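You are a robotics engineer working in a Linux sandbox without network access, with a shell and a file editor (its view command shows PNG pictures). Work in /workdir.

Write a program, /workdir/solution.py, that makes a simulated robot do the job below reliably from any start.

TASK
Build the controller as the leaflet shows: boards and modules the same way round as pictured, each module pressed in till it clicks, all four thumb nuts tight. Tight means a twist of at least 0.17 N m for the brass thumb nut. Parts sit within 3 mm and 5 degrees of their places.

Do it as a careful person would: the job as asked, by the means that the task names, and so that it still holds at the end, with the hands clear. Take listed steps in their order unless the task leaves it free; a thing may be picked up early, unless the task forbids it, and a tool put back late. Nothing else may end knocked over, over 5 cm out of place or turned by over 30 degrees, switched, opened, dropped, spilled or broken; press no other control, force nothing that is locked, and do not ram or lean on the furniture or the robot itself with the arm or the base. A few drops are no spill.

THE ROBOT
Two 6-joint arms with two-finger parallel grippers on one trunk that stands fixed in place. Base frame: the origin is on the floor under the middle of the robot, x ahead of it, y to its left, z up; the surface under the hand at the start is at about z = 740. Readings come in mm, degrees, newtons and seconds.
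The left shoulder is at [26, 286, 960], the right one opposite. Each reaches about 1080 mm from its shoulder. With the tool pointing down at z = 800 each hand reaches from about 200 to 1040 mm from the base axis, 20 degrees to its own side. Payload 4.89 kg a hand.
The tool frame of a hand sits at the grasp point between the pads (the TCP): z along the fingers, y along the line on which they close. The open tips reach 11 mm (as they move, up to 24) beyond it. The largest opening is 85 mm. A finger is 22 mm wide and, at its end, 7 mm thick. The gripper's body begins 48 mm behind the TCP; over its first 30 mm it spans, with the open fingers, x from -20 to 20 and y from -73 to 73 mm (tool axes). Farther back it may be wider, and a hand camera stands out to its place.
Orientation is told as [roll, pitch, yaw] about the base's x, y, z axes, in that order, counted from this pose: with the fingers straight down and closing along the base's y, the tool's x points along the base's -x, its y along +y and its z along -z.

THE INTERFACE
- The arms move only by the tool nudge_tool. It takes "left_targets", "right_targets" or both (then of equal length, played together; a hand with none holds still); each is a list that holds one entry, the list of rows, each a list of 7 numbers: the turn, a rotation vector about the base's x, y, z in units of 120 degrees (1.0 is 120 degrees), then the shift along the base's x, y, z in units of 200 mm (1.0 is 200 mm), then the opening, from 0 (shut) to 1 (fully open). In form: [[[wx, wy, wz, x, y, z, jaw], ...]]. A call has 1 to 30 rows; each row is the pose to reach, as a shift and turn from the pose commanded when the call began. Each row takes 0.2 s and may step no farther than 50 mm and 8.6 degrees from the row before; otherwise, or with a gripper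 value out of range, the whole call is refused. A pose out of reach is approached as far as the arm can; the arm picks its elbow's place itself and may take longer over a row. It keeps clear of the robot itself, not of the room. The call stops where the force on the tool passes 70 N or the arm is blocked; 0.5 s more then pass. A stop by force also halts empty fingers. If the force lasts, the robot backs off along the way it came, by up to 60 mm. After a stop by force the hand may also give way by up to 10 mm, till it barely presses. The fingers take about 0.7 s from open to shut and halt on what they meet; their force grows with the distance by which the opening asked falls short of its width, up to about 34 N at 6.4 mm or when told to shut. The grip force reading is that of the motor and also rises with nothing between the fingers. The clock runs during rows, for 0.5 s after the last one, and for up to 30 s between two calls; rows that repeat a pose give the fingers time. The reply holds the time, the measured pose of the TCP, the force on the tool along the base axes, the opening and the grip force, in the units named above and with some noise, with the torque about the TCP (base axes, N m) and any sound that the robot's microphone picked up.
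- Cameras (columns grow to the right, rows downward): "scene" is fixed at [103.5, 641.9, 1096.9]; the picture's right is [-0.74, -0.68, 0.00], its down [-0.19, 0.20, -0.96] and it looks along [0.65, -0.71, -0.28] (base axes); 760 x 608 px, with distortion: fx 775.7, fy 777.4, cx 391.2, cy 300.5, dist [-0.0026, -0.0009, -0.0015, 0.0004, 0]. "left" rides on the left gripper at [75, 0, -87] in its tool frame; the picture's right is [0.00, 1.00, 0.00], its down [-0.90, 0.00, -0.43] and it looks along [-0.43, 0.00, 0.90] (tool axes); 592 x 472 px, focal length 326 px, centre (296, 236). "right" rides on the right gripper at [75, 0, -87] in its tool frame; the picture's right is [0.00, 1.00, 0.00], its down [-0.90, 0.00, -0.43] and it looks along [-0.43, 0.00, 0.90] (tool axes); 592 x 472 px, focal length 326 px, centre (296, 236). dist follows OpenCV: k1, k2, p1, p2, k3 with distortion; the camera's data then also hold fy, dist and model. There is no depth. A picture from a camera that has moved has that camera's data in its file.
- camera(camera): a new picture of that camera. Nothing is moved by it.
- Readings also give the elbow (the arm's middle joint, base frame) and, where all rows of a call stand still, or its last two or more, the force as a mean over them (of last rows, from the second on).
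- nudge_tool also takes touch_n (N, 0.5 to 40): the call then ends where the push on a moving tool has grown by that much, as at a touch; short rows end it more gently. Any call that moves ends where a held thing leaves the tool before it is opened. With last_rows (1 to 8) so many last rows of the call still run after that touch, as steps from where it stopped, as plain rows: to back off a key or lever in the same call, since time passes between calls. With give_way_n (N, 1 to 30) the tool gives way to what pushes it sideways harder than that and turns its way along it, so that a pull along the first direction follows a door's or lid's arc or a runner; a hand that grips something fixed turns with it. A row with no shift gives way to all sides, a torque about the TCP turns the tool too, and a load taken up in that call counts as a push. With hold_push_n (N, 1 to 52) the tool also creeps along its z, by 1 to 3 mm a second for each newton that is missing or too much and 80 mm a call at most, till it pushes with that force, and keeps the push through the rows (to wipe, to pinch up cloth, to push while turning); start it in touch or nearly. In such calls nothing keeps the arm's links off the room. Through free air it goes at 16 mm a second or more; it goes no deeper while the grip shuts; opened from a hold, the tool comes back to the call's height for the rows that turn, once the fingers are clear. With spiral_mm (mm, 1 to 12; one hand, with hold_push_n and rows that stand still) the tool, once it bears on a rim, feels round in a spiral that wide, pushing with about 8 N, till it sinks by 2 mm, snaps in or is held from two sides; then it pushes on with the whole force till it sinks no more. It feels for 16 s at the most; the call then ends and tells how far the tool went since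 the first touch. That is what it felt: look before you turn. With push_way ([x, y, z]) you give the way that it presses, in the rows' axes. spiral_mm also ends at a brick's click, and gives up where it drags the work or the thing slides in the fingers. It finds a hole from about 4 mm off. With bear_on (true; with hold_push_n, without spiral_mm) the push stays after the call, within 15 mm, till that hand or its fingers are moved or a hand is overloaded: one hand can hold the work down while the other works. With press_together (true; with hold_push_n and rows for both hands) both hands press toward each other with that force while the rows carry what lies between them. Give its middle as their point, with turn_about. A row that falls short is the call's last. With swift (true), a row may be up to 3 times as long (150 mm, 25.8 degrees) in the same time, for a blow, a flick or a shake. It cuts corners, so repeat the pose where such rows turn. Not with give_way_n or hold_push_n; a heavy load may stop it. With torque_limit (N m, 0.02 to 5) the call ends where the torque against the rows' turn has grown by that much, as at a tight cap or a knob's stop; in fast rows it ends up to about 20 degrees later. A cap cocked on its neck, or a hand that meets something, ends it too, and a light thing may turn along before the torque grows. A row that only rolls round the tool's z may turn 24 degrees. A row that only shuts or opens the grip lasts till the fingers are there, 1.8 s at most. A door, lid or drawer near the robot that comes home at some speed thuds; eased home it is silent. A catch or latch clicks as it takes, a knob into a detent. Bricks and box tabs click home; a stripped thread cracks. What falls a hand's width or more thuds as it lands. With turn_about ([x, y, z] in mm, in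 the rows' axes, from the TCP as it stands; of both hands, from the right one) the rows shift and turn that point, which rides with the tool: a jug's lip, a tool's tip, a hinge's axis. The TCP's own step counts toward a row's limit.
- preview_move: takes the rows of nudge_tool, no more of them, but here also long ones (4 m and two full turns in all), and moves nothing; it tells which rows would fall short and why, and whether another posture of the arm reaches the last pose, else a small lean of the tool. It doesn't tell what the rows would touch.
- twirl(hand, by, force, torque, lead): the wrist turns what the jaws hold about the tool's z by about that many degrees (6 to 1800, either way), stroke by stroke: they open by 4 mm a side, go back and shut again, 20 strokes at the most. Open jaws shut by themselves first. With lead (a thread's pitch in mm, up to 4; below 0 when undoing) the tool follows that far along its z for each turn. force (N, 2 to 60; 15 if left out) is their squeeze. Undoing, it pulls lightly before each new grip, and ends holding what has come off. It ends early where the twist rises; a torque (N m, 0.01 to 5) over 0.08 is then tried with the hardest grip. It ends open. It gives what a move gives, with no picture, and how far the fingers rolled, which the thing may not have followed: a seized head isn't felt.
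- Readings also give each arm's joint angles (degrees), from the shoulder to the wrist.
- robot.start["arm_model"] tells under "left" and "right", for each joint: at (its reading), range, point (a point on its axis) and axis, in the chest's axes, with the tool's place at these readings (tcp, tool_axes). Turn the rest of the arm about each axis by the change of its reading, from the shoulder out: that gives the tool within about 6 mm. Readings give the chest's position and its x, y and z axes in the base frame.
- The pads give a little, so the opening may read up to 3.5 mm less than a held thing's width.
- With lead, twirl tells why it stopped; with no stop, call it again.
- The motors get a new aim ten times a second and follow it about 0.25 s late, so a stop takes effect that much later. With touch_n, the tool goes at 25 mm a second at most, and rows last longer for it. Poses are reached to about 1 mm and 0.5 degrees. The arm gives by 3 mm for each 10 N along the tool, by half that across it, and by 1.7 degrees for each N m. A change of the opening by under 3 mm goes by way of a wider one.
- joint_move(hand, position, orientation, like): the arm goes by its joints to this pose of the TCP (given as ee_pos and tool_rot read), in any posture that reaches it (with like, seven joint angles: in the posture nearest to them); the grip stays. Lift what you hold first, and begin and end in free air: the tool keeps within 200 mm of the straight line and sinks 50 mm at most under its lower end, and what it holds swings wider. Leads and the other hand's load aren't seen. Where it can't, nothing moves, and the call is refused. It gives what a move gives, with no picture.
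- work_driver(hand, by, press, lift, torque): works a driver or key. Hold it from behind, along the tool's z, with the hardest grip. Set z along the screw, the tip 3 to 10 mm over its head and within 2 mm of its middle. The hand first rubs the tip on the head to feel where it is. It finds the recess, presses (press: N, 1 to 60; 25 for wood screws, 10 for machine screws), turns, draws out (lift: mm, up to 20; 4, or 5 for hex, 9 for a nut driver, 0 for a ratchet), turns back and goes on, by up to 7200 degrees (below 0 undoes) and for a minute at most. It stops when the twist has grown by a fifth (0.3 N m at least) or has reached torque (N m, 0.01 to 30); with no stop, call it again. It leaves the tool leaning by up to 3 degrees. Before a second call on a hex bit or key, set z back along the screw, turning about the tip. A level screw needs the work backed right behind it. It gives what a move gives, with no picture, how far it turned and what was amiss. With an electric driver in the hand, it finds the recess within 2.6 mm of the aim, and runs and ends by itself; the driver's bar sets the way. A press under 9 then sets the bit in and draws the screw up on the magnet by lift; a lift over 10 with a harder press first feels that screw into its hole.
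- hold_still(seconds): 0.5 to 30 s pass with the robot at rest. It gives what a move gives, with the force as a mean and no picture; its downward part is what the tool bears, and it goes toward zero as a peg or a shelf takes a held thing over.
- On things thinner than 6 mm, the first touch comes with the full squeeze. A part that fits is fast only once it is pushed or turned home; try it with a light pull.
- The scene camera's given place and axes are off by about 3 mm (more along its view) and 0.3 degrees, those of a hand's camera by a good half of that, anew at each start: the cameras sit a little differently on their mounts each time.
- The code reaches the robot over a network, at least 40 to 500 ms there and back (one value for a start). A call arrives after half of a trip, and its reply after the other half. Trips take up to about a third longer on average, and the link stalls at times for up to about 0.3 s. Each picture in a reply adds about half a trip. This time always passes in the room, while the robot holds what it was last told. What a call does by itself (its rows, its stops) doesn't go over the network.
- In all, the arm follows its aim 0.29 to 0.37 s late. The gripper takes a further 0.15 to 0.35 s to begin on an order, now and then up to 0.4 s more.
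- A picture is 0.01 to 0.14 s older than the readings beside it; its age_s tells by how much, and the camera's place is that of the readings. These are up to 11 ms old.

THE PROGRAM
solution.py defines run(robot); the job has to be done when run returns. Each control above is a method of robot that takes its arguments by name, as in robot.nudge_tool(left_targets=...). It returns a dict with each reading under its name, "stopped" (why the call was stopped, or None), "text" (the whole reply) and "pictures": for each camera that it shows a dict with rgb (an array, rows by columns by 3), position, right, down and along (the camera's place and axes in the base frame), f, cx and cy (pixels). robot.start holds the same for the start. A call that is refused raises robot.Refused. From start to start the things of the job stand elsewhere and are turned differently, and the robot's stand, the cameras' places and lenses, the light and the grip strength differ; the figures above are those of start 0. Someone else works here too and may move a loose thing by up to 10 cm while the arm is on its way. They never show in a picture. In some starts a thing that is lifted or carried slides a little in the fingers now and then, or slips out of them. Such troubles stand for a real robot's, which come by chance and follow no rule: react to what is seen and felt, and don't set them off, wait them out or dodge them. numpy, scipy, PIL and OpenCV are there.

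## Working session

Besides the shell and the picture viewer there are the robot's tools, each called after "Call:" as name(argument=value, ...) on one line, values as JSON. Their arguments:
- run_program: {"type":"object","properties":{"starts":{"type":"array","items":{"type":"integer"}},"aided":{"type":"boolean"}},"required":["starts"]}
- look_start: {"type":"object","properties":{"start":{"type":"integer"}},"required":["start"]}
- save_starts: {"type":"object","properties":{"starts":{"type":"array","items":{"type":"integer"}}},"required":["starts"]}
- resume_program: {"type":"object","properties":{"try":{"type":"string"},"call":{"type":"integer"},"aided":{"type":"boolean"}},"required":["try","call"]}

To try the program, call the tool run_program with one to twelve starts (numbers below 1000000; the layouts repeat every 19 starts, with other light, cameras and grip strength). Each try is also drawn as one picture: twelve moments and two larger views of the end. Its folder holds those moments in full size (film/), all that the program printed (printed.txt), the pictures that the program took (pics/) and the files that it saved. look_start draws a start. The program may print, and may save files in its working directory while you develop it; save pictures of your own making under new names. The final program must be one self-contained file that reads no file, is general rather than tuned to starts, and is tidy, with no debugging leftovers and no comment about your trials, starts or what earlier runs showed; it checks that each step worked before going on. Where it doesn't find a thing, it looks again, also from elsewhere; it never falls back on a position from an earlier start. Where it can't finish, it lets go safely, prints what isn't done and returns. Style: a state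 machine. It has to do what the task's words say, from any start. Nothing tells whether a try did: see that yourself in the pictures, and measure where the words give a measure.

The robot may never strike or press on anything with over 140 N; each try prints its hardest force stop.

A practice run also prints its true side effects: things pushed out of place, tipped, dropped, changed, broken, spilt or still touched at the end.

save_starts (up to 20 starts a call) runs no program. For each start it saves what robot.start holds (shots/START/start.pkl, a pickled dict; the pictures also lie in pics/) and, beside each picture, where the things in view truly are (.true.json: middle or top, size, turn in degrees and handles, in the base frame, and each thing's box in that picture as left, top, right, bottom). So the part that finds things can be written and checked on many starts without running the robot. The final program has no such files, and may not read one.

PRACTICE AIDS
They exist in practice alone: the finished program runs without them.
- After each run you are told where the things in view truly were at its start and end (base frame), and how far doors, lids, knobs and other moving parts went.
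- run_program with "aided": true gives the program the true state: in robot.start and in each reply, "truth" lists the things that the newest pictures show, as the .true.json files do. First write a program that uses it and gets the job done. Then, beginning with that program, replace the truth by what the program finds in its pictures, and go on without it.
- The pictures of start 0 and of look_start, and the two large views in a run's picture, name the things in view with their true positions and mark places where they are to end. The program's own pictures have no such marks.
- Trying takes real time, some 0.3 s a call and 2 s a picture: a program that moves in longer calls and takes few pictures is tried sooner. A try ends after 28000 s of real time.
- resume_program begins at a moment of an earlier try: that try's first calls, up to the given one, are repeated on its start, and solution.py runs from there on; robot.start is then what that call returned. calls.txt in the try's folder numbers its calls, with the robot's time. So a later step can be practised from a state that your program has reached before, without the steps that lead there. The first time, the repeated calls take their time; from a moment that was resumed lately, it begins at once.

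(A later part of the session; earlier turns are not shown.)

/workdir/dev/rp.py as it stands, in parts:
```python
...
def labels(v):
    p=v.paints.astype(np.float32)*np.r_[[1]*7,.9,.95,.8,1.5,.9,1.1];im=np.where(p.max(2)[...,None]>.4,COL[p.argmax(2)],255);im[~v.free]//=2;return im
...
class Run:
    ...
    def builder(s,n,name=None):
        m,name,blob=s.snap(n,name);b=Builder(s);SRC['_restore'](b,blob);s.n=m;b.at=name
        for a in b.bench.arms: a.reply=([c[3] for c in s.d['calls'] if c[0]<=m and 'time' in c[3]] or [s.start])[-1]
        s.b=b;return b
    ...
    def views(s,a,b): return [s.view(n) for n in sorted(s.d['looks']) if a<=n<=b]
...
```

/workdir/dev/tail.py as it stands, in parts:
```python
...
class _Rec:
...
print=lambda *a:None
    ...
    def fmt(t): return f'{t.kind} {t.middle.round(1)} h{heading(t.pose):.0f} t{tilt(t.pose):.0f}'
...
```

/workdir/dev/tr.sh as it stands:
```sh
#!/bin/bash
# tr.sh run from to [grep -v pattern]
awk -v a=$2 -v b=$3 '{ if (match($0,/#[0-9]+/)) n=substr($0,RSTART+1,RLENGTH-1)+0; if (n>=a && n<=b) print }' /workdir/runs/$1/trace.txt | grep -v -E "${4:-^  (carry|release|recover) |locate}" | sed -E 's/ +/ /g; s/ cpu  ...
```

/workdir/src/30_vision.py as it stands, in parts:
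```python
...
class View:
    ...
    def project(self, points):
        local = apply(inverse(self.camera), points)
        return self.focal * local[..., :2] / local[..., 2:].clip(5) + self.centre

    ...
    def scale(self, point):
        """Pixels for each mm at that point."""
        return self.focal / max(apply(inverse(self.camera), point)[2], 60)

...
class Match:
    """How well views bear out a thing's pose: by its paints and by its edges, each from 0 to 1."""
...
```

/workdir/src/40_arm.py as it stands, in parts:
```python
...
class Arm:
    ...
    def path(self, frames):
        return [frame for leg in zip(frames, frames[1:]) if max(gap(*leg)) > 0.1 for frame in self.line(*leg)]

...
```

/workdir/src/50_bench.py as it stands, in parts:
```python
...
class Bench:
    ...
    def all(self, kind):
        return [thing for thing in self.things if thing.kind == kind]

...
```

Call:
run_program(starts=[1007,1012,1024,1011,1020,1023,2008,2009,2010,2003,2001,1996], aided=true)

```text
start 1007: the program ran to its end; ended at 1595 s after 635 calls; force stops 0; side effects: none; picture: runs/019_start1007/film.png
truly, at the start (base frame, mm): controller base middle [668.0, 40.0, 775.0], turned -90.0 degrees; power board middle [502.0, 157.0, 756.0], turned -67.0 degrees; logic board middle [742.0, 298.0, 765.0], turned -90.0 degrees; long red spacer middle [488.0, -163.0, 763.0], turned 134.0 degrees; long red spacer middle [766.0, -390.0, 763.0], turned 168.0 degrees; long red spacer middle [737.0, -138.0, 767.0], turned -17.0 degrees; long red spacer middle [652.0, -74.0, 763.0], turned 26.0 degrees; motor driver module middle [652.0, -379.0, 753.0], turned 146.0 degrees; motor driver module middle [888.0, -289.0, 753.0], turned 116.0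 degrees; plug-in relay middle [884.0, -227.0, 758.0], turned 25.0 degrees; blade fuse middle [603.0, -133.0, 758.0], turned 29.0 degrees; processor module middle [467.0, -40.0, 750.0], turned 51.0 degrees; radio module middle [778.0, -106.0, 754.0], turned -80.0 degrees; terminal plug middle [792.0, 115.0, 752.0], turned 30.0 degrees; terminal plug middle [797.0, 3.0, 752.0], turned -171.0 degrees; brass thumb nut middle [554.0, -353.0, 746.0], turned -163.0 degrees
truly, at the end (base frame, mm): controller base middle [664.0, 38.0, 775.0], turned -90.0 degrees; power board middle [664.0, 38.0, 771.0], turned -90.0 degrees; logic board middle [662.0, 38.0, 814.0], turned -90.0 degrees; long red spacer middle [622.0, -33.0, 780.0], turned -149.0 degrees; long red spacer middle [622.0, 110.0, 780.0], turned -30.0 degrees; motor driver module middle [643.0, 80.0, 772.0], turned -90.0 degrees; plug-in relay middle [683.0, -5.0, 777.0], turned -90.0 degrees; blade fuse middle [641.0, -5.0, 773.0], turned -90.0 degrees; processor module middle [663.0, 77.0, 817.0], turned -90.0 degrees; radio module middle [667.0, -1.0, 816.0], turned -89.0 degrees; terminal plug middle [702.0, 20.0, 819.0], turned -90.0 degrees; terminal plug middle [702.0, 58.0, 819.0], turned -90.0 degrees; brass thumb nut middle [622.0, -34.0, 811.0], turned -82.0 degrees; brass thumb nut middle [706.0, 110.0, 811.0], turned 95.0 degrees; brass thumb nut middle [706.0, -34.0, 811.0], turned 160.0 degrees; brass thumb nut middle [622.0, 110.0, 811.0], turned -98.0 degrees

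start 1012: the program ran to its end; ended at 1457 s after 680 calls; force stops 0; side effects: none; picture: runs/019_start1012/film.png
truly, at the start (base frame, mm): controller base middle [768.0, 40.0, 775.0], turned -90.0 degrees; power board middle [649.0, 274.0, 768.0], turned -127.0 degrees; logic board middle [817.0, 330.0, 764.0], turned -83.0 degrees; long red spacer middle [625.0, -197.0, 746.0], turned -95.0 degrees; long red spacer middle [735.0, -332.0, 763.0], turned -70.0 degrees; long red spacer middle [920.0, -27.0, 763.0], turned -10.0 degrees; long red spacer middle [758.0, -270.0, 767.0], turned 69.0 degrees; motor driver module middle [652.0, -26.0, 753.0], turned -165.0 degrees; motor driver module middle [888.0, 65.0, 753.0], turned -67.0 degrees; plug-in relay middle [857.0, -222.0, 762.0], turned 41.0 degrees; blade fuse middle [611.0, 85.0, 754.0], turned 4.0 degrees; processor module middle [527.0, -120.0, 750.0], turned 93.0 degrees; radio module middle [889.0, -121.0, 754.0], turned 177.0 degrees; terminal plug middle [781.0, -183.0, 756.0], turned 180.0 degrees; terminal plug middle [901.0, 10.0, 752.0], turned -131.0 degrees; brass thumb nut middle [564.0, -26.0, 746.0], turned 150.0 degrees
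truly, at the end (base frame, mm): controller base middle [766.0, 38.0, 775.0], turned -90.0 degrees; power board middle [766.0, 37.0, 771.0], turned -90.0 degrees; logic board middle [764.0, 37.0, 814.0], turned -90.0 degrees; long red spacer middle [724.0, 109.0, 780.0], turned -151.0 degrees; long red spacer middle [725.0, -35.0, 780.0], turned -48.0 degrees; long red spacer middle [808.0, 110.0, 780.0], turned 28.0 degrees; long red spacer middle [809.0, -35.0, 780.0], turned 30.0 degrees; motor driver module middle [745.0, 79.0, 772.0], turned -90.0 degrees; processor module middle [766.0, 76.0, 817.0], turned -90.0 degrees; radio module middle [769.0, -2.0, 816.0], turned -90.0 degrees; terminal plug middle [804.0, 57.0, 819.0], turned -90.0 degrees; terminal plug middle [805.0, 18.0, 819.0], turned -90.0 degrees; brass thumb nut middle [808.0, 110.0, 811.0], turned -105.0 degrees; brass thumb nut middle [808.0, -34.0, 811.0], turned 10.0 degrees; brass thumb nut middle [724.0, -35.0, 811.0], turned 51.0 degrees; brass thumb nut middle [724.0, 109.0, 811.0], turned -47.0 degrees

start 1024: the program ran to its end; ended at 2004 s after 884 calls; force stops 0; side effects: none; picture: runs/019_start1024/film.png
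truly, at the start (base frame, mm): controller base middle [668.0, 33.0, 775.0], turned -89.0 degrees; power board middle [553.0, 260.0, 770.0], turned 61.0 degrees; logic board middle [722.0, 372.0, 765.0], turned -78.0 degrees; long red spacer middle [503.0, -209.0, 763.0], turned -115.0 degrees; long red spacer middle [599.0, -204.0, 767.0], turned -138.0 degrees; long red spacer middle [481.0, -14.0, 763.0], turned -110.0 degrees; long red spacer middle [671.0, -422.0, 763.0], turned -79.0 degrees; motor driver module middle [785.0, -16.0, 753.0], turned -67.0 degrees; motor driver module middle [709.0, -373.0, 753.0], turned 42.0 degrees; plug-in relay middle [459.0, -168.0, 758.0], turned -102.0 degrees; blade fuse middle [818.0, -343.0, 754.0], turned 29.0 degrees; processor module middle [829.0, -192.0, 749.0], turned -10.0 degrees; radio module middle [600.0, -136.0, 754.0], turned 83.0 degrees; terminal plug middle [569.0, 20.0, 752.0], turned -24.0 degrees; terminal plug middle [556.0, 80.0, 752.0], turned -98.0 degrees; brass thumb nut middle [785.0, 125.0, 746.0], turned -170.0 degrees
truly, at the end (base frame, mm): controller base middle [672.0, 37.0, 775.0], turned -84.0 degrees; power board middle [672.0, 36.0, 771.0], turned -84.0 degrees; logic board middle [669.0, 36.0, 814.0], turned -84.0 degrees; long red spacer middle [638.0, -39.0, 780.0], turned -82.0 degrees; long red spacer middle [706.0, 113.0, 780.0], turned -27.0 degrees; long red spacer middle [623.0, 104.0, 780.0], turned -81.0 degrees; motor driver module middle [647.0, 76.0, 772.0], turned -84.0 degrees; motor driver module middle [688.0, 81.0, 772.0], turned -84.0 degrees; plug-in relay middle [695.0, -4.0, 777.0], turned -84.0 degrees; blade fuse middle [654.0, -9.0, 773.0], turned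 -84.0 degrees; processor module middle [668.0, 75.0, 817.0], turned -84.0 degrees; radio module middle [679.0, -2.0, 816.0], turned -84.0 degrees; terminal plug middle [712.0, 22.0, 819.0], turned -84.0 degrees; terminal plug middle [708.0, 59.0, 819.0], turned -84.0 degrees; brass thumb nut middle [706.0, 113.0, 811.0], turned -75.0 degrees; brass thumb nut middle [722.0, -30.0, 811.0], turned 87.0 degrees

start 1011: the program ran to its end; ended at 2047 s after 781 calls; force stops 0; side effects: none; picture: runs/019_start1011/film.png
truly, at the start (base frame, mm): controller base middle [768.0, 40.0, 775.0], turned -90.0 degrees; power board middle [653.0, 286.0, 769.0], turned -155.0 degrees; logic board middle [823.0, 346.0, 765.0], turned -75.0 degrees; long red spacer middle [934.0, -203.0, 746.0], turned -94.0 degrees; long red spacer middle [654.0, 37.0, 763.0], turned -62.0 degrees; long red spacer middle [645.0, -316.0, 763.0], turned -110.0 degrees; long red spacer middle [879.0, 36.0, 763.0], turned 95.0 degrees; motor driver module middle [616.0, -225.0, 753.0], turned 158.0 degrees; motor driver module middle [656.0, -375.0, 753.0], turned -61.0 degrees; plug-in relay middle [561.0, -152.0, 758.0], turned -70.0 degrees; blade fuse middle [1031.0, -181.0, 754.0], turned 45.0 degrees; processor module middle [1027.0, -255.0, 750.0], turned 112.0 degrees; radio module middle [894.0, 85.0, 750.0], turned 130.0 degrees; terminal plug middle [637.0, -16.0, 752.0], turned -71.0 degrees; terminal plug middle [724.0, -189.0, 756.0], turned 107.0 degrees; brass thumb nut middle [515.0, -160.0, 746.0], turned -24.0 degrees
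truly, at the end (base frame, mm): controller base middle [767.0, 38.0, 775.0], turned -90.0 degrees; power board middle [767.0, 37.0, 771.0], turned -90.0 degrees; logic board middle [765.0, 38.0, 814.0], turned -90.0 degrees; long red spacer middle [726.0, 110.0, 780.0], turned -34.0 degrees; long red spacer middle [725.0, -35.0, 780.0], turned -80.0 degrees; motor driver module middle [746.0, 79.0, 772.0], turned -90.0 degrees; processor module middle [767.0, 77.0, 817.0], turned -90.0 degrees; radio module middle [770.0, -1.0, 816.0], turned -90.0 degrees; terminal plug middle [806.0, 19.0, 819.0], turned -90.0 degrees; terminal plug middle [806.0, 57.0, 819.0], turned -90.0 degrees; brass thumb nut middle [809.0, 110.0, 811.0], turned 76.0 degrees; brass thumb nut middle [725.0, -34.0, 811.0], turned -174.0 degrees; brass thumb nut middle [809.0, -34.0, 811.0], turned 155.0 degrees; brass thumb nut middle [725.0, 110.0, 811.0], turned 69.0 degrees

start 1020: the program ran to its end; ended at 2315 s after 756 calls; force stops 0; side effects: none; picture: runs/019_start1020/film.png
truly, at the start (base frame, mm): controller base middle [711.0, 58.0, 775.0], turned -11.0 degrees; power board middle [546.0, 305.0, 768.0], turned 146.0 degrees; logic board middle [748.0, 289.0, 765.0], turned -86.0 degrees; long red spacer middle [906.0, -257.0, 763.0], turned 159.0 degrees; long red spacer middle [791.0, -377.0, 763.0], turned -63.0 degrees; long red spacer middle [865.0, -212.0, 763.0], turned -61.0 degrees; long red spacer middle [742.0, -373.0, 763.0], turned -38.0 degrees; motor driver module middle [608.0, -172.0, 757.0], turned -33.0 degrees; motor driver module middle [675.0, -273.0, 757.0], turned -25.0 degrees; plug-in relay middle [615.0, -330.0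, 758.0], turned -65.0 degrees; blade fuse middle [510.0, 100.0, 754.0], turned 58.0 degrees; processor module middle [758.0, -190.0, 754.0], turned 93.0 degrees; radio module middle [503.0, -159.0, 750.0], turned -137.0 degrees; terminal plug middle [441.0, -14.0, 752.0], turned 107.0 degrees; terminal plug middle [756.0, -231.0, 756.0], turned -114.0 degrees; brass thumb nut middle [728.0, -329.0, 746.0], turned 7.0 degrees
truly, at the end (base frame, mm): controller base middle [710.0, 58.0, 775.0], turned -11.0 degrees; power board middle [710.0, 58.0, 771.0], turned -11.0 degrees; logic board middle [709.0, 56.0, 814.0], turned -11.0 degrees; long red spacer middle [631.0, 30.0, 780.0], turned -124.0 degrees; long red spacer middle [647.0, 113.0, 780.0], turned -71.0 degrees; motor driver module middle [665.0, 46.0, 772.0], turned -11.0 degrees; blade fuse middle [748.0, 27.0, 773.0], turned -11.0 degrees; processor module middle [671.0, 66.0, 817.0], turned -11.0 degrees; radio module middle [748.0, 53.0, 816.0], turned -11.0 degrees; terminal plug middle [698.0, 99.0, 819.0], turned -11.0 degrees; terminal plug middle [735.0, 92.0, 819.0], turned -11.0 degrees; brass thumb nut middle [772.0, 3.0, 811.0], turned 61.0 degrees; brass thumb nut middle [631.0, 31.0, 811.0], turned -175.0 degrees; brass thumb nut middle [647.0, 113.0, 811.0], turned -127.0 degrees; brass thumb nut middle [789.0, 86.0, 811.0], turned -122.0 degrees; board tray middle [685.0, 285.0, 747.0], turned -86.0 degrees

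start 1023: the program ran to its end; ended at 1477 s after 659 calls; force stops 0; side effects: none; picture: runs/019_start1023/film.png
truly, at the start (base frame, mm): controller base middle [708.0, 62.0, 775.0], turned 6.0 degrees; power board middle [542.0, 362.0, 768.0], turned 79.0 degrees; logic board middle [684.0, 365.0, 765.0], turned 95.0 degrees; long red spacer middle [444.0, -194.0, 763.0], turned -134.0 degrees; long red spacer middle [960.0, -207.0, 763.0], turned -12.0 degrees; long red spacer middle [862.0, -183.0, 763.0], turned 61.0 degrees; long red spacer middle [543.0, -312.0, 763.0], turned 73.0 degrees; motor driver module middle [438.0, -34.0, 753.0], turned 109.0 degrees; motor driver module middle [621.0, -363.0, 753.0], turned 121.0 degrees; plug-in relay middle [613.0, -261.0, 762.0], turned 165.0 degrees; blade fuse middle [528.0, 2.0, 754.0], turned -97.0 degrees; processor module middle [595.0, -66.0, 752.0], turned -169.0 degrees; radio module middle [828.0, -367.0, 750.0], turned 20.0 degrees; terminal plug middle [750.0, -252.0, 756.0], turned -84.0 degrees; terminal plug middle [551.0, 107.0, 752.0], turned 51.0 degrees; brass thumb nut middle [436.0, -291.0, 746.0], turned -176.0 degrees
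truly, at the end (base frame, mm): controller base middle [707.0, 63.0, 775.0], turned 6.0 degrees; power board middle [707.0, 63.0, 771.0], turned 6.0 degrees; logic board middle [707.0, 60.0, 814.0], turned 6.0 degrees; long red spacer middle [774.0, 112.0, 780.0], turned -115.0 degrees; long red spacer middle [640.0, 14.0, 780.0], turned -55.0 degrees; long red spacer middle [631.0, 98.0, 780.0], turned 83.0 degrees; motor driver module middle [663.0, 79.0, 772.0], turned 6.0 degrees; motor driver module middle [667.0, 38.0, 772.0], turned 6.0 degrees; plug-in relay middle [748.0, 87.0, 777.0], turned 6.0 degrees; blade fuse middle [752.0, 45.0, 773.0], turned 6.0 degrees; processor module middle [668.0, 58.0, 817.0], turned 6.0 degrees; radio module middle [745.0, 69.0, 816.0], turned 6.0 degrees; terminal plug middle [683.0, 99.0, 819.0], turned 6.0 degrees; terminal plug middle [722.0, 103.0, 819.0], turned 6.0 degrees; brass thumb nut middle [631.0, 97.0, 811.0], turned -20.0 degrees; brass thumb nut middle [783.0, 28.0, 811.0], turned -67.0 degrees

start 2008: the program ran to its end; ended at 1580 s after 679 calls; force stops 0; side effects: none; picture: runs/019_start2008/film.png
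truly, at the start (base frame, mm): controller base middle [711.0, 58.0, 775.0], turned -11.0 degrees; power board middle [546.0, 306.0, 768.0], turned 146.0 degrees; logic board middle [748.0, 289.0, 765.0], turned -86.0 degrees; long red spacer middle [906.0, -257.0, 763.0], turned 159.0 degrees; long red spacer middle [791.0, -377.0, 763.0], turned -63.0 degrees; long red spacer middle [865.0, -211.0, 763.0], turned -61.0 degrees; long red spacer middle [742.0, -373.0, 763.0], turned -38.0 degrees; motor driver module middle [608.0, -172.0, 757.0], turned -33.0 degrees; motor driver module middle [675.0, -273.0, 757.0], turned -25.0 degrees; plug-in relay middle [616.0, -330.0, 758.0], turned -65.0 degrees; blade fuse middle [510.0, 100.0, 754.0], turned 58.0 degrees; processor module middle [758.0, -190.0, 754.0], turned 93.0 degrees; radio module middle [503.0, -159.0, 750.0], turned -137.0 degrees; terminal plug middle [441.0, -14.0, 752.0], turned 107.0 degrees; terminal plug middle [756.0, -231.0, 756.0], turned -114.0 degrees; brass thumb nut middle [728.0, -329.0, 746.0], turned 7.0 degrees
truly, at the end (base frame, mm): controller base middle [709.0, 59.0, 775.0], turned -10.0 degrees; power board middle [708.0, 59.0, 771.0], turned -10.0 degrees; logic board middle [708.0, 56.0, 814.0], turned -10.0 degrees; long red spacer middle [630.0, 30.0, 780.0], turned 110.0 degrees; long red spacer middle [772.0, 4.0, 780.0], turned -136.0 degrees; motor driver module middle [663.0, 46.0, 772.0], turned -10.0 degrees; blade fuse middle [746.0, 29.0, 773.0], turned -10.0 degrees; processor module middle [670.0, 65.0, 817.0], turned -10.0 degrees; radio module middle [747.0, 54.0, 816.0], turned -10.0 degrees; terminal plug middle [697.0, 100.0, 819.0], turned -10.0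 degrees; terminal plug middle [734.0, 93.0, 819.0], turned -10.0 degrees; brass thumb nut middle [772.0, 5.0, 811.0], turned 40.0 degrees; brass thumb nut middle [630.0, 30.0, 811.0], turned -120.0 degrees; brass thumb nut middle [645.0, 113.0, 811.0], turned -113.0 degrees; brass thumb nut middle [787.0, 87.0, 811.0], turned -100.0 degrees; board tray middle [685.0, 285.0, 747.0], turned -86.0 degrees

start 2009: the program ran to its end; ended at 2142 s after 690 calls; force stops 0; side effects: none; picture: runs/019_start2009/film.png
truly, at the start (base frame, mm): controller base middle [688.0, -43.0, 775.0], turned -171.0 degrees; power board middle [519.0, 168.0, 764.0], turned -73.0 degrees; logic board middle [671.0, 297.0, 765.0], turned -89.0 degrees; long red spacer middle [662.0, -392.0, 763.0], turned 10.0 degrees; long red spacer middle [659.0, -444.0, 763.0], turned -88.0 degrees; long red spacer middle [661.0, -258.0, 767.0], turned -75.0 degrees; long red spacer middle [825.0, -462.0, 763.0], turned 18.0 degrees; motor driver module middle [611.0, -422.0, 753.0], turned 71.0 degrees; motor driver module middle [942.0, -351.0, 753.0], turned -12.0 degrees; plug-in relay middle [867.0, -330.0, 758.0], turned 178.0 degrees; blade fuse middle [452.0, -79.0, 754.0], turned -20.0 degrees; processor module middle [513.0, -275.0, 750.0], turned 161.0 degrees; radio module middle [648.0, 84.0, 750.0], turned 174.0 degrees; terminal plug middle [777.0, -244.0, 756.0], turned -111.0 degrees; terminal plug middle [721.0, 82.0, 752.0], turned -12.0 degrees; brass thumb nut middle [688.0, -198.0, 750.0], turned 39.0 degrees
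truly, at the end (base frame, mm): controller base middle [683.0, -43.0, 775.0], turned -171.0 degrees; power board middle [683.0, -44.0, 771.0], turned -171.0 degrees; logic board middle [683.0, -41.0, 814.0], turned -171.0 degrees; long red spacer middle [606.0, -13.0, 780.0], turned 10.0 degrees; long red spacer middle [748.0, 9.0, 780.0], turned -108.0 degrees; long red spacer middle [619.0, -96.0, 780.0], turned 10.0 degrees; motor driver module middle [721.0, -17.0, 772.0], turned -171.0 degrees; plug-in relay middle [644.0, -70.0, 777.0], turned -171.0 degrees; blade fuse middle [637.0, -28.0, 773.0], turned -171.0 degrees; processor module middle [721.0, -36.0, 817.0], turned -171.0 degrees; radio module middle [645.0, -52.0, 816.0], turned -171.0 degrees; terminal plug middle [708.0, -78.0, 819.0], turned -171.0 degrees; terminal plug middle [670.0, -84.0, 819.0], turned -171.0 degrees; brass thumb nut middle [748.0, 9.0, 811.0], turned 94.0 degrees; brass thumb nut middle [619.0, -96.0, 811.0], turned 69.0 degrees; brass thumb nut middle [761.0, -74.0, 811.0], turned -73.0 degrees

start 2010: the program ran to its end; ended at 2110 s after 748 calls; force stops 0; side effects: none; picture: runs/019_start2010/film.png
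truly, at the start (base frame, mm): controller base middle [719.0, 62.0, 775.0], turned 22.0 degrees; power board middle [602.0, 324.0, 770.0], turned 73.0 degrees; logic board middle [778.0, 295.0, 765.0], turned -104.0 degrees; long red spacer middle [924.0, -257.0, 763.0], turned -130.0 degrees; long red spacer middle [552.0, -284.0, 763.0], turned 77.0 degrees; long red spacer middle [563.0, 63.0, 763.0], turned 165.0 degrees; long red spacer middle [741.0, -118.0, 767.0], turned -2.0 degrees; motor driver module middle [886.0, -352.0, 753.0], turned 110.0 degrees; motor driver module middle [815.0, -103.0, 757.0], turned 174.0 degrees; plug-in relay middle [600.0, -378.0, 758.0], turned -84.0 degrees; blade fuse middle [460.0, -309.0, 754.0], turned 141.0 degrees; processor module middle [698.0, -69.0, 750.0], turned -70.0 degrees; radio module middle [492.0, -202.0, 750.0], turned -174.0 degrees; terminal plug middle [776.0, -153.0, 756.0], turned 124.0 degrees; terminal plug middle [532.0, -363.0, 752.0], turned -38.0 degrees; brass thumb nut middle [495.0, 133.0, 746.0], turned 22.0 degrees
truly, at the end (base frame, mm): controller base middle [717.0, 62.0, 775.0], turned 22.0 degrees; power board middle [717.0, 61.0, 771.0], turned 22.0 degrees; logic board middle [717.0, 60.0, 814.0], turned 22.0 degrees; long red spacer middle [665.0, -4.0, 780.0], turned -43.0 degrees; long red spacer middle [634.0, 74.0, 780.0], turned 136.0 degrees; motor driver module middle [670.0, 65.0, 772.0], turned 22.0 degrees; motor driver module middle [686.0, 26.0, 772.0], turned 22.0 degrees; processor module middle [680.0, 47.0, 817.0], turned 22.0 degrees; radio module middle [752.0, 79.0, 816.0], turned 22.0 degrees; terminal plug middle [684.0, 90.0, 819.0], turned 23.0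 degrees; terminal plug middle [720.0, 105.0, 819.0], turned 22.0 degrees; brass thumb nut middle [768.0, 128.0, 811.0], turned 73.0 degrees; brass thumb nut middle [634.0, 74.0, 811.0], turned -50.0 degrees; brass thumb nut middle [799.0, 50.0, 811.0], turned -174.0 degrees; brass thumb nut middle [666.0, -4.0, 811.0], turned 7.0 degrees

start 2003: the program ran to its end; ended at 1701 s after 671 calls; force stops 0; side effects: none; picture: runs/019_start2003/film.png
truly, at the start (base frame, mm): controller base middle [604.0, 58.0, 775.0], turned 175.0 degrees; power board middle [498.0, 288.0, 766.0], turned -115.0 degrees; logic board middle [691.0, 296.0, 765.0], turned -177.0 degrees; long red spacer middle [600.0, -155.0, 767.0], turned -151.0 degrees; long red spacer middle [795.0, 106.0, 763.0], turned -166.0 degrees; long red spacer middle [510.0, -168.0, 763.0], turned -39.0 degrees; long red spacer middle [874.0, -356.0, 763.0], turned -140.0 degrees; motor driver module middle [611.0, -388.0, 753.0], turned 179.0 degrees; motor driver module middle [538.0, -46.0, 753.0], turned 121.0 degrees; plug-in relay middle [549.0, -370.0, 758.0], turned -149.0 degrees; blade fuse middle [469.0, -226.0, 754.0], turned -6.0 degrees; processor module middle [757.0, -261.0, 754.0], turned 119.0 degrees; radio module middle [772.0, -59.0, 750.0], turned -98.0 degrees; terminal plug middle [666.0, -129.0, 756.0], turned -75.0 degrees; terminal plug middle [599.0, -114.0, 756.0], turned -34.0 degrees; brass thumb nut middle [811.0, -159.0, 748.0], turned 153.0 degrees
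truly, at the end (base frame, mm): controller base middle [603.0, 59.0, 775.0], turned 175.0 degrees; power board middle [603.0, 58.0, 771.0], turned 175.0 degrees; logic board middle [604.0, 61.0, 814.0], turned 175.0 degrees; long red spacer middle [536.0, 107.0, 780.0], turned -126.0 degrees; long red spacer middle [528.0, 24.0, 780.0], turned 150.0 degrees; long red spacer middle [672.0, 11.0, 780.0], turned -70.0 degrees; motor driver module middle [643.0, 34.0, 772.0], turned 175.0 degrees; plug-in relay middle [558.0, 43.0, 777.0], turned 175.0 degrees; processor module middle [643.0, 56.0, 817.0], turned 175.0 degrees; radio module middle [565.0, 60.0, 816.0], turned 174.0 degrees; terminal plug middle [619.0, 19.0, 819.0], turned 175.0 degrees; terminal plug middle [582.0, 22.0, 819.0], turned 175.0 degrees; brass thumb nut middle [679.0, 94.0, 811.0], turned -106.0 degrees; brass thumb nut middle [671.0, 10.0, 811.0], turned -24.0 degrees; brass thumb nut middle [528.0, 24.0, 811.0], turned -124.0 degrees; brass thumb nut middle [535.0, 107.0, 811.0], turned -156.0 degrees

start 2001: the program ran to its end; ended at 1547 s after 648 calls; force stops 0; side effects: none; picture: runs/019_start2001/film.png
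truly, at the start (base frame, mm): controller base middle [543.0, 84.0, 775.0], turned -178.0 degrees; power board middle [576.0, 292.0, 765.0], turned -156.0 degrees; logic board middle [778.0, 137.0, 759.0], turned -115.0 degrees; long red spacer middle [907.0, -239.0, 763.0], turned -117.0 degrees; long red spacer middle [857.0, -319.0, 763.0], turned -163.0 degrees; long red spacer middle [943.0, -289.0, 763.0], turned 152.0 degrees; long red spacer middle [673.0, 58.0, 763.0], turned -53.0 degrees; motor driver module middle [626.0, -119.0, 757.0], turned -127.0 degrees; motor driver module middle [657.0, -228.0, 757.0], turned -122.0 degrees; plug-in relay middle [939.0, -197.0, 758.0], turned 116.0 degrees; blade fuse middle [509.0, -259.0, 754.0], turned 34.0 degrees; processor module middle [533.0, -302.0, 750.0], turned -84.0 degrees; radio module middle [699.0, -64.0, 750.0], turned -88.0 degrees; terminal plug middle [603.0, -23.0, 752.0], turned 178.0 degrees; terminal plug middle [726.0, -195.0, 756.0], turned -54.0 degrees; brass thumb nut middle [806.0, -45.0, 746.0], turned 34.0 degrees
truly, at the end (base frame, mm): controller base middle [542.0, 81.0, 775.0], turned -179.0 degrees; power board middle [541.0, 82.0, 771.0], turned -178.0 degrees; logic board middle [541.0, 84.0, 814.0], turned -179.0 degrees; long red spacer middle [471.0, 38.0, 780.0], turned 174.0 degrees; long red spacer middle [615.0, 41.0, 780.0], turned -61.0 degrees; motor driver module middle [584.0, 62.0, 772.0], turned -178.0 degrees; motor driver module middle [583.0, 104.0, 772.0], turned -178.0 degrees; plug-in relay middle [499.0, 61.0, 777.0], turned -178.0 degrees; blade fuse middle [498.0, 103.0, 773.0], turned -178.0 degrees; processor module middle [580.0, 83.0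, 817.0], turned -179.0 degrees; radio module middle [502.0, 78.0, 816.0], turned -179.0 degrees; terminal plug middle [524.0, 43.0, 819.0], turned -178.0 degrees; terminal plug middle [562.0, 44.0, 819.0], turned -178.0 degrees; brass thumb nut middle [469.0, 121.0, 811.0], turned 107.0 degrees; brass thumb nut middle [471.0, 37.0, 811.0], turned -39.0 degrees; brass thumb nut middle [615.0, 41.0, 811.0], turned -55.0 degrees

start 1996: the program ran to its end; ended at 1927 s after 664 calls; force stops 0; side effects: none; picture: runs/019_start1996/film.png
truly, at the start (base frame, mm): controller base middle [600.0, 37.0, 775.0], turned -19.0 degrees; power board middle [489.0, 283.0, 765.0], turned -45.0 degrees; logic board middle [714.0, 277.0, 765.0], turned -93.0 degrees; long red spacer middle [632.0, -132.0, 767.0], turned -6.0 degrees; long red spacer middle [525.0, -347.0, 763.0], turned -156.0 degrees; long red spacer middle [847.0, -196.0, 763.0], turned -163.0 degrees; long red spacer middle [686.0, -272.0, 767.0], turned 63.0 degrees; motor driver module middle [526.0, -151.0, 753.0], turned 160.0 degrees; motor driver module middle [862.0, -242.0, 753.0], turned -38.0 degrees; plug-in relay middle [843.0, -345.0, 758.0], turned -16.0 degrees; blade fuse middle [669.0, -103.0, 758.0], turned -143.0 degrees; processor module middle [741.0, 92.0, 750.0], turned 167.0 degrees; radio module middle [507.0, -88.0, 750.0], turned -60.0 degrees; terminal plug middle [624.0, -349.0, 752.0], turned 160.0 degrees; terminal plug middle [770.0, -188.0, 756.0], turned 144.0 degrees; brass thumb nut middle [568.0, -355.0, 746.0], turned 155.0 degrees
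truly, at the end (base frame, mm): controller base middle [598.0, 36.0, 775.0], turned -20.0 degrees; power board middle [598.0, 36.0, 771.0], turned -20.0 degrees; logic board middle [597.0, 33.0, 814.0], turned -20.0 degrees; long red spacer middle [544.0, 99.0, 780.0], turned 39.0 degrees; long red spacer middle [651.0, -27.0, 780.0], turned -141.0 degrees; long red spacer middle [516.0, 21.0, 780.0], turned -26.0 degrees; motor driver module middle [552.0, 31.0, 772.0], turned -20.0 degrees; blade fuse middle [631.0, 0.0, 773.0], turned -20.0 degrees; processor module middle [561.0, 48.0, 817.0], turned -20.0 degrees; radio module middle [635.0, 24.0, 816.0], turned -20.0 degrees; terminal plug middle [593.0, 78.0, 819.0], turned -19.0 degrees; terminal plug middle [629.0, 65.0, 819.0], turned -20.0 degrees; brass thumb nut middle [680.0, 51.0, 811.0], turned -140.0 degrees; brass thumb nut middle [516.0, 21.0, 811.0], turned 89.0 degrees; brass thumb nut middle [544.0, 100.0, 811.0], turned 133.0 degrees; brass thumb nut middle [651.0, -28.0, 811.0], turned -88.0 degrees
```

```bash
cd /workdir && python -m dev.sum 019 | cut -c1-400
```

```text
1007 (L0) END t=1595 real 2679 cpu 95 left 0 calls 635 mem 233 spirals 1 via table 0 
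    approach #84 driver is no longer where it was
1011 (L4) END t=2047 real 3743 cpu 96 left 0 calls 781 mem 268 spirals 3 via table 4 
    approach #310 spacer lies otherwise than it seemed; approach #394 nut lies otherwise than it seemed
1012 (L5) END t=1457 real 2517 cpu 85 left 0 calls 680 mem 254 spirals 1 via table 2 
    approach #277 spacer is no longer where it was
1020 (L13) END t=2315 real 3865 cpu 120 left 0 calls 756 mem 232 spirals 1 via table 2 
    carry #311 held thing left tool+; approach #525 nut lies otherwise than it seemed++; grasp #547 fingers did not shut on nut; approach #698 plug is no longer where it was
1023 (L16) END t=1477 real 2575 cpu 79 left 0 calls 659 mem 239 spirals 0 via table 1 
1024 (L17) END t=2004 real 3366 cpu 351 left 0 calls 884 mem 371 spirals 0 via table 2 
    approach #568 no hand can get at processor; sweep #612 no processor is to be seen; approach #649 processor is no longer where it was; sweep #673 no processor is to be seen+; approach #750 processor is no longer where it was
1996 (L1) END t=1927 real 3393 cpu 99 left 0 calls 664 mem 243 spirals 0 via table 0 
    approach #499 nut lies otherwise than it seemed
2001 (L6) END t=1547 real 2672 cpu 89 left 0 calls 648 mem 239 spirals 3 via table 1 
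    approach #86 driver is no longer where it was
2003 (L8) END t=1701 real 2765 cpu 100 left 0 calls 671 mem 232 spirals 0 via table 2 
    approach #419 nut is no longer where it was; approach #471 nut lies otherwise than it seemed
2008 (L13) END t=1580 real 2743 cpu 93 left 0 calls 679 mem 230 spirals 0 via table 2 
    approach #55 power board is no longer where it was+; approach #284 spacer lies otherwise than it seemed; approach #477 nut lies otherwise than it seemed
2009 (L14) END t=2142 real 3965 cpu 95 left 0 calls 690 mem 275 spirals 1 via table 0 
    approach #457 nut lies otherwise than it seemed
2010 (L15) END t=2110 real 3734 cpu 101 left 0 calls 748 mem 229 spirals 1 via table 3 
    approach #505 nut lies otherwise than it seemed; approach #584 radio is no longer where it was
```

```bash
cd /workdir && dev/tr.sh 019_start1024 566 830 | cut -c1-190 | head -48; for s in 1007 2001; do dev/tr.sh 019_start$s 76 92 | grep -E 'approach'; done;  dev/tr.sh 019_start2008 45 72 | grep -E 'approach|look|sweep'
```

```text
 approach #568 t=1390 right radio [678.7 -2.5 816.6] h-84 t0 w34/48 final=True lean 0 cost 13.1 err [-0.3 -0.5 0.6] yaw 0.4 tilt 0.0/0
 !! TROUBLE approach #568 no hand can get at the processor
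 look_nearby #568 t=1390 lacking {'processor': 1} odd 
 sweep #572 t=1424 lacking {'processor': 1} odd 
 !! TROUBLE sweep #612 no processor is to be seen
 sweep #612 t=1480 lacking {} odd processor [229.1 -281.6 761.6] h-39 t88
 approach #644 t=1553 right processor [228.1 -281. 761.5] h-36 t88 w19/33 final=False lean 29 cost 10.3 err [-600.9 -89. 12.5] yaw -26.2 tilt 88.3/87
 !! TROUBLE approach #649 the processor is no longer where it was
 look_nearby #650 t=1593 lacking {'processor': 1} odd 
 sweep #654 t=1597 lacking {'processor': 1} odd 
 !! TROUBLE sweep #673 no processor is to be seen
 sweep #673 t=1625 lacking {'processor': 1} odd 
 !! TROUBLE sweep #705 no processor is to be seen
 sweep #705 t=1685 lacking {} odd processor [829.3 -195.8 748.6] h-16 t71
 approach #745 t=1766 right processor [828. -193.1 750.] h2 t81 w47/61 final=False lean 37 cost 15.8 err [-1. -1.1 1.] yaw 12.3 tilt 81.2/87
 !! TROUBLE approach #750 the processor is no longer where it was
 approach #751 t=1810 right processor [829. -192.2 749.1] h-10 t86 w47/61 final=False lean 40 cost 15.2 err [-0. -0.2 0.1] yaw 0.3 tilt 85.8/87
 grasp #755 t=1820 w 47.2
 hold #765 processor d [-0.1 -0.8 -0.8] r 0.9 m 0.57,0.75 before err [-1. 0.1 0.4] yaw 18.6 tilt 90.4/92 after err [-0.1 -0.3 1.1] yaw 177.9 tilt 89.5/92
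 set_down #770 t=1847 height -0.1 F [-0.3 -0.8 0.3]
 #771 nudge_tool stop=touch heard=None F=[-0.3, -0.8, 0.3] w=47.2 at=[456.4, -36.1, 765.3] 
 approach #774 t=1853 right processor [461.4 -34.1 749.1] h-150 t86 w47/61 final=False lean 32 cost 11.7 err [0.4 -0.1 0.1] yaw 0.7 tilt 85.8/87
 grasp #778 t=1858 w 47.5
 hold #788 processor d [-0. -0.3 0.5] r -0.8 m 0.74,0.64 before err [-0.1 0.2 0.8] yaw -0.1 tilt 0.3/1 after err [0.4 0. 0.5] yaw -0.1 tilt 0.6/1
 set_down #793 t=1882 height 0.6 F [0.8 0.8 1.]
 #794 nudge_tool stop=touch heard=None F=[0.8, 0.8, 1.0] w=47.5 at=[461.5, -46.9, 763.9] 
 approach #797 t=1887 right processor [469. -60.8 750.3] h-60 t0 w19/33 final=True lean 0 cost 11.9 err [0. -0.8 0.3] yaw 0.1 tilt 0.0/0
 grasp #801 t=1893 w 18.9
 hold #813 processor d [0.1 -0.5 -1.7] r 0.7 m 0.90,0.70 before err [-0.2 -0.3 -0.3] yaw -0.1 tilt 0.3/1 after err [-0.3 -0.8 1.4] yaw -0.1 tilt 0.4/1
 press_in #817 t=1914 height -0.3 F [-3.63 -2.96 16.12]
 #820 nudge_tool stop=None heard=snap F=[-3.6, -3.2, 14.0] w=18.9 at=[668.3, 75.2, 840.6] 
 check #824 t=1925 off [0.5 0.1 -0.] err [-0.1 -0.4 0.1] yaw -0.0 tilt 0.0/0
DONE 15 processor t=1925
 approach #825 t=1925 right plug [556.7 79. 752.3] h-98 t0 w21/35 final=True lean 0 cost 13.3 err [0.7 -1. 0.3] yaw -0.0 tilt 0.0/0
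 grasp #829 t=1930 w 20.5
 approach #80 t=156 right driver [651.2 -378.8 752.6] h146 t0 w18/32 final=True lean 1 cost 10.4 err [84.2 51.2 -0.4] yaw -1.8 tilt 0.0/0
 !! TROUBLE approach #84 the driver is no longer where it was
 approach #85 t=166 right driver [566.6 -429.9 752.6] h148 t0 w18/32 final=True lean 0 cost 8.3 err [-0.4 0.1 -0.4] yaw -0.3 tilt 0.0/0
 approach #81 t=148 right driver [626. -119.5 756.6] h-127 t0 w18/32 final=True lean 2 cost 11.3 err [-44. 41.5 -0.4] yaw -3.2 tilt 0.0/0
 !! TROUBLE approach #86 the driver is no longer where it was
 approach #87 t=160 right driver [670.1 -161.7 756.6] h-123 t0 w18/32 final=True lean 0 cost 9.3 err [0.1 -0.7 -0.4] yaw 0.6 tilt 0.0/0
 approach #51 t=87 left power board [545.1 305.2 767.5] h146 t7 w22/36 final=True lean 7 cost 9.7 err [91.1 -16.8 7.5] yaw -6.6 tilt 7.3/3
 !! TROUBLE approach #55 the power board is no longer where it was
 approach #55 t=101 left power board [469.3 317. 765.] h154 t3 w22/36 final=True lean 4 cost 7.6 err [15.3 -5. 9.] yaw 0.7 tilt 2.8/0
 !! TROUBLE approach #59 the power board is no longer where it was
 approach #59 t=106 left power board [452.7 322.3 755.8] h153 t0 w22/36 final=True lean 0 cost 7.3 err [-1.3 0.3 -0.2] yaw 0.0 tilt 0.0/0
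```

```bash
cd /workdir && export OMP_NUM_THREADS=1 && cat > /tmp/t.py <<'E'
import sys;sys.path.insert(0,'/workdir')
from dev.rp import *
r=Run('019_start1024');b=r.builder(755,'grasp');true=b.plan.part;pickle.dump(true.pose,open('/tmp/p17.pkl','wb'))
b=r.builder(568,'approach');B=b.bench;print([fmt(t) for t in B.all('processor')],[fmt(t) for t in B.all('leaflet')])
others=[t for t in B.things if t.kind!='processor']
ims=[]
for v in r.views(0,56)+r.views(569,755):
    m=Match(true,[v],others)
    if m.looks>0.3:
        print(v.n,round(v.scale(true.middle),2),fm(m))
        u=v.project(true.middle);c=(round(u[0]),round(u[1]))
        a=cv2.getRectSubPix(v.raw,(90,90),c);l=cv2.getRectSubPix(labels(v).astype(np.uint8),(90,90),c)
        im=up(np.vstack([a,l]),2).copy();cv2.putText(im,str(v.n),(2,14),0,.5,(255,0,0),2);ims.append(im)
ims=ims[:27]
while len(ims)%9: ims.append(ims[0]*0)
cv2.imwrite('v/a.png',np.vstack([np.hstack(ims[i:i+9]) for i in range(0,len(ims),9)])[...,::-1])
E
python /tmp/t.py
```

```text
['processor [238.7 199.8 761.8] h-154 t90'] ['leaflet [915.4  72.  877.3] h-92 t60']
4 0.58 (0.93,0.84,looks 1.00,q 0.39,s 295,True)
6 0.62 (0.58,0.82,looks 1.00,q 0.23,s 279,False)
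8 0.58 (0.69,0.84,looks 1.00,q 0.29,s 271,True)
15 0.96 (0.98,0.67,looks 1.00,q 0.32,s 264,True)
26 0.95 (0.98,0.63,looks 1.00,q 0.31,s 234,True)
28 0.96 (0.98,0.61,looks 1.00,q 0.30,s 246,True)
40 1.13 (0.61,0.73,looks 1.00,q 0.40,s 154,True)
42 1.76 (0.31,0.43,looks 0.48,q 0.06,s 28,False)
44 0.96 (0.97,0.62,looks 0.30,q 0.25,s 129,False)
53 0.53 (0.75,0.83,looks 0.89,q 0.54,s 126,True)
579 1.31 (0.75,0.81,looks 0.85,q 0.29,s 237,True)
583 1.92 (0.76,0.72,looks 0.99,q 0.49,s 141,True)
585 1.37 (0.87,0.77,looks 1.00,q 0.33,s 224,True)
587 1.24 (0.99,0.87,looks 0.93,q 0.42,s 355,True)
619 0.99 (0.57,0.79,looks 1.00,q 0.41,s 174,True)
623 1.24 (0.43,0.80,looks 1.00,q 0.31,s 112,True)
625 1.13 (0.78,0.83,looks 1.00,q 0.58,s 217,True)
627 1.06 (0.81,0.84,looks 1.00,q 0.34,s 341,True)
660 1.13 (0.63,0.70,looks 1.00,q 0.40,s 149,True)
662 1.77 (0.31,0.37,looks 0.48,q 0.05,s 25,False)
664 0.96 (0.98,0.60,looks 0.32,q 0.25,s 132,False)
666 0.86 (1.00,0.85,looks 0.31,q 0.36,s 243,True)
673 0.53 (0.76,0.85,looks 0.89,q 0.57,s 133,True)
682 1.12 (0.37,0.73,looks 1.00,q 0.24,s 91,False)
684 1.41 (0.54,0.71,looks 1.00,q 0.35,s 84,True)
686 1.19 (0.89,0.82,looks 1.00,q 0.36,s 237,True)
712 1.31 (0.75,0.84,looks 0.81,q 0.30,s 245,True)
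716 1.92 (0.77,0.70,looks 1.00,q 0.48,s 135,True)
718 1.38 (0.94,0.78,looks 1.00,q 0.36,s 231,True)
720 1.25 (0.98,0.89,looks 0.95,q 0.43,s 362,True)
748 1.82 (0.92,0.85,looks 1.00,q 0.39,s 274,True)
750 2.2 (0.77,0.61,looks 1.00,q 0.23,s 209,False)
753 1.68 (0.67,0.63,looks 1.00,q 0.38,s 180,True)
755 2.02 (0.87,0.88,looks 1.00,q 0.38,s 210,True)
```

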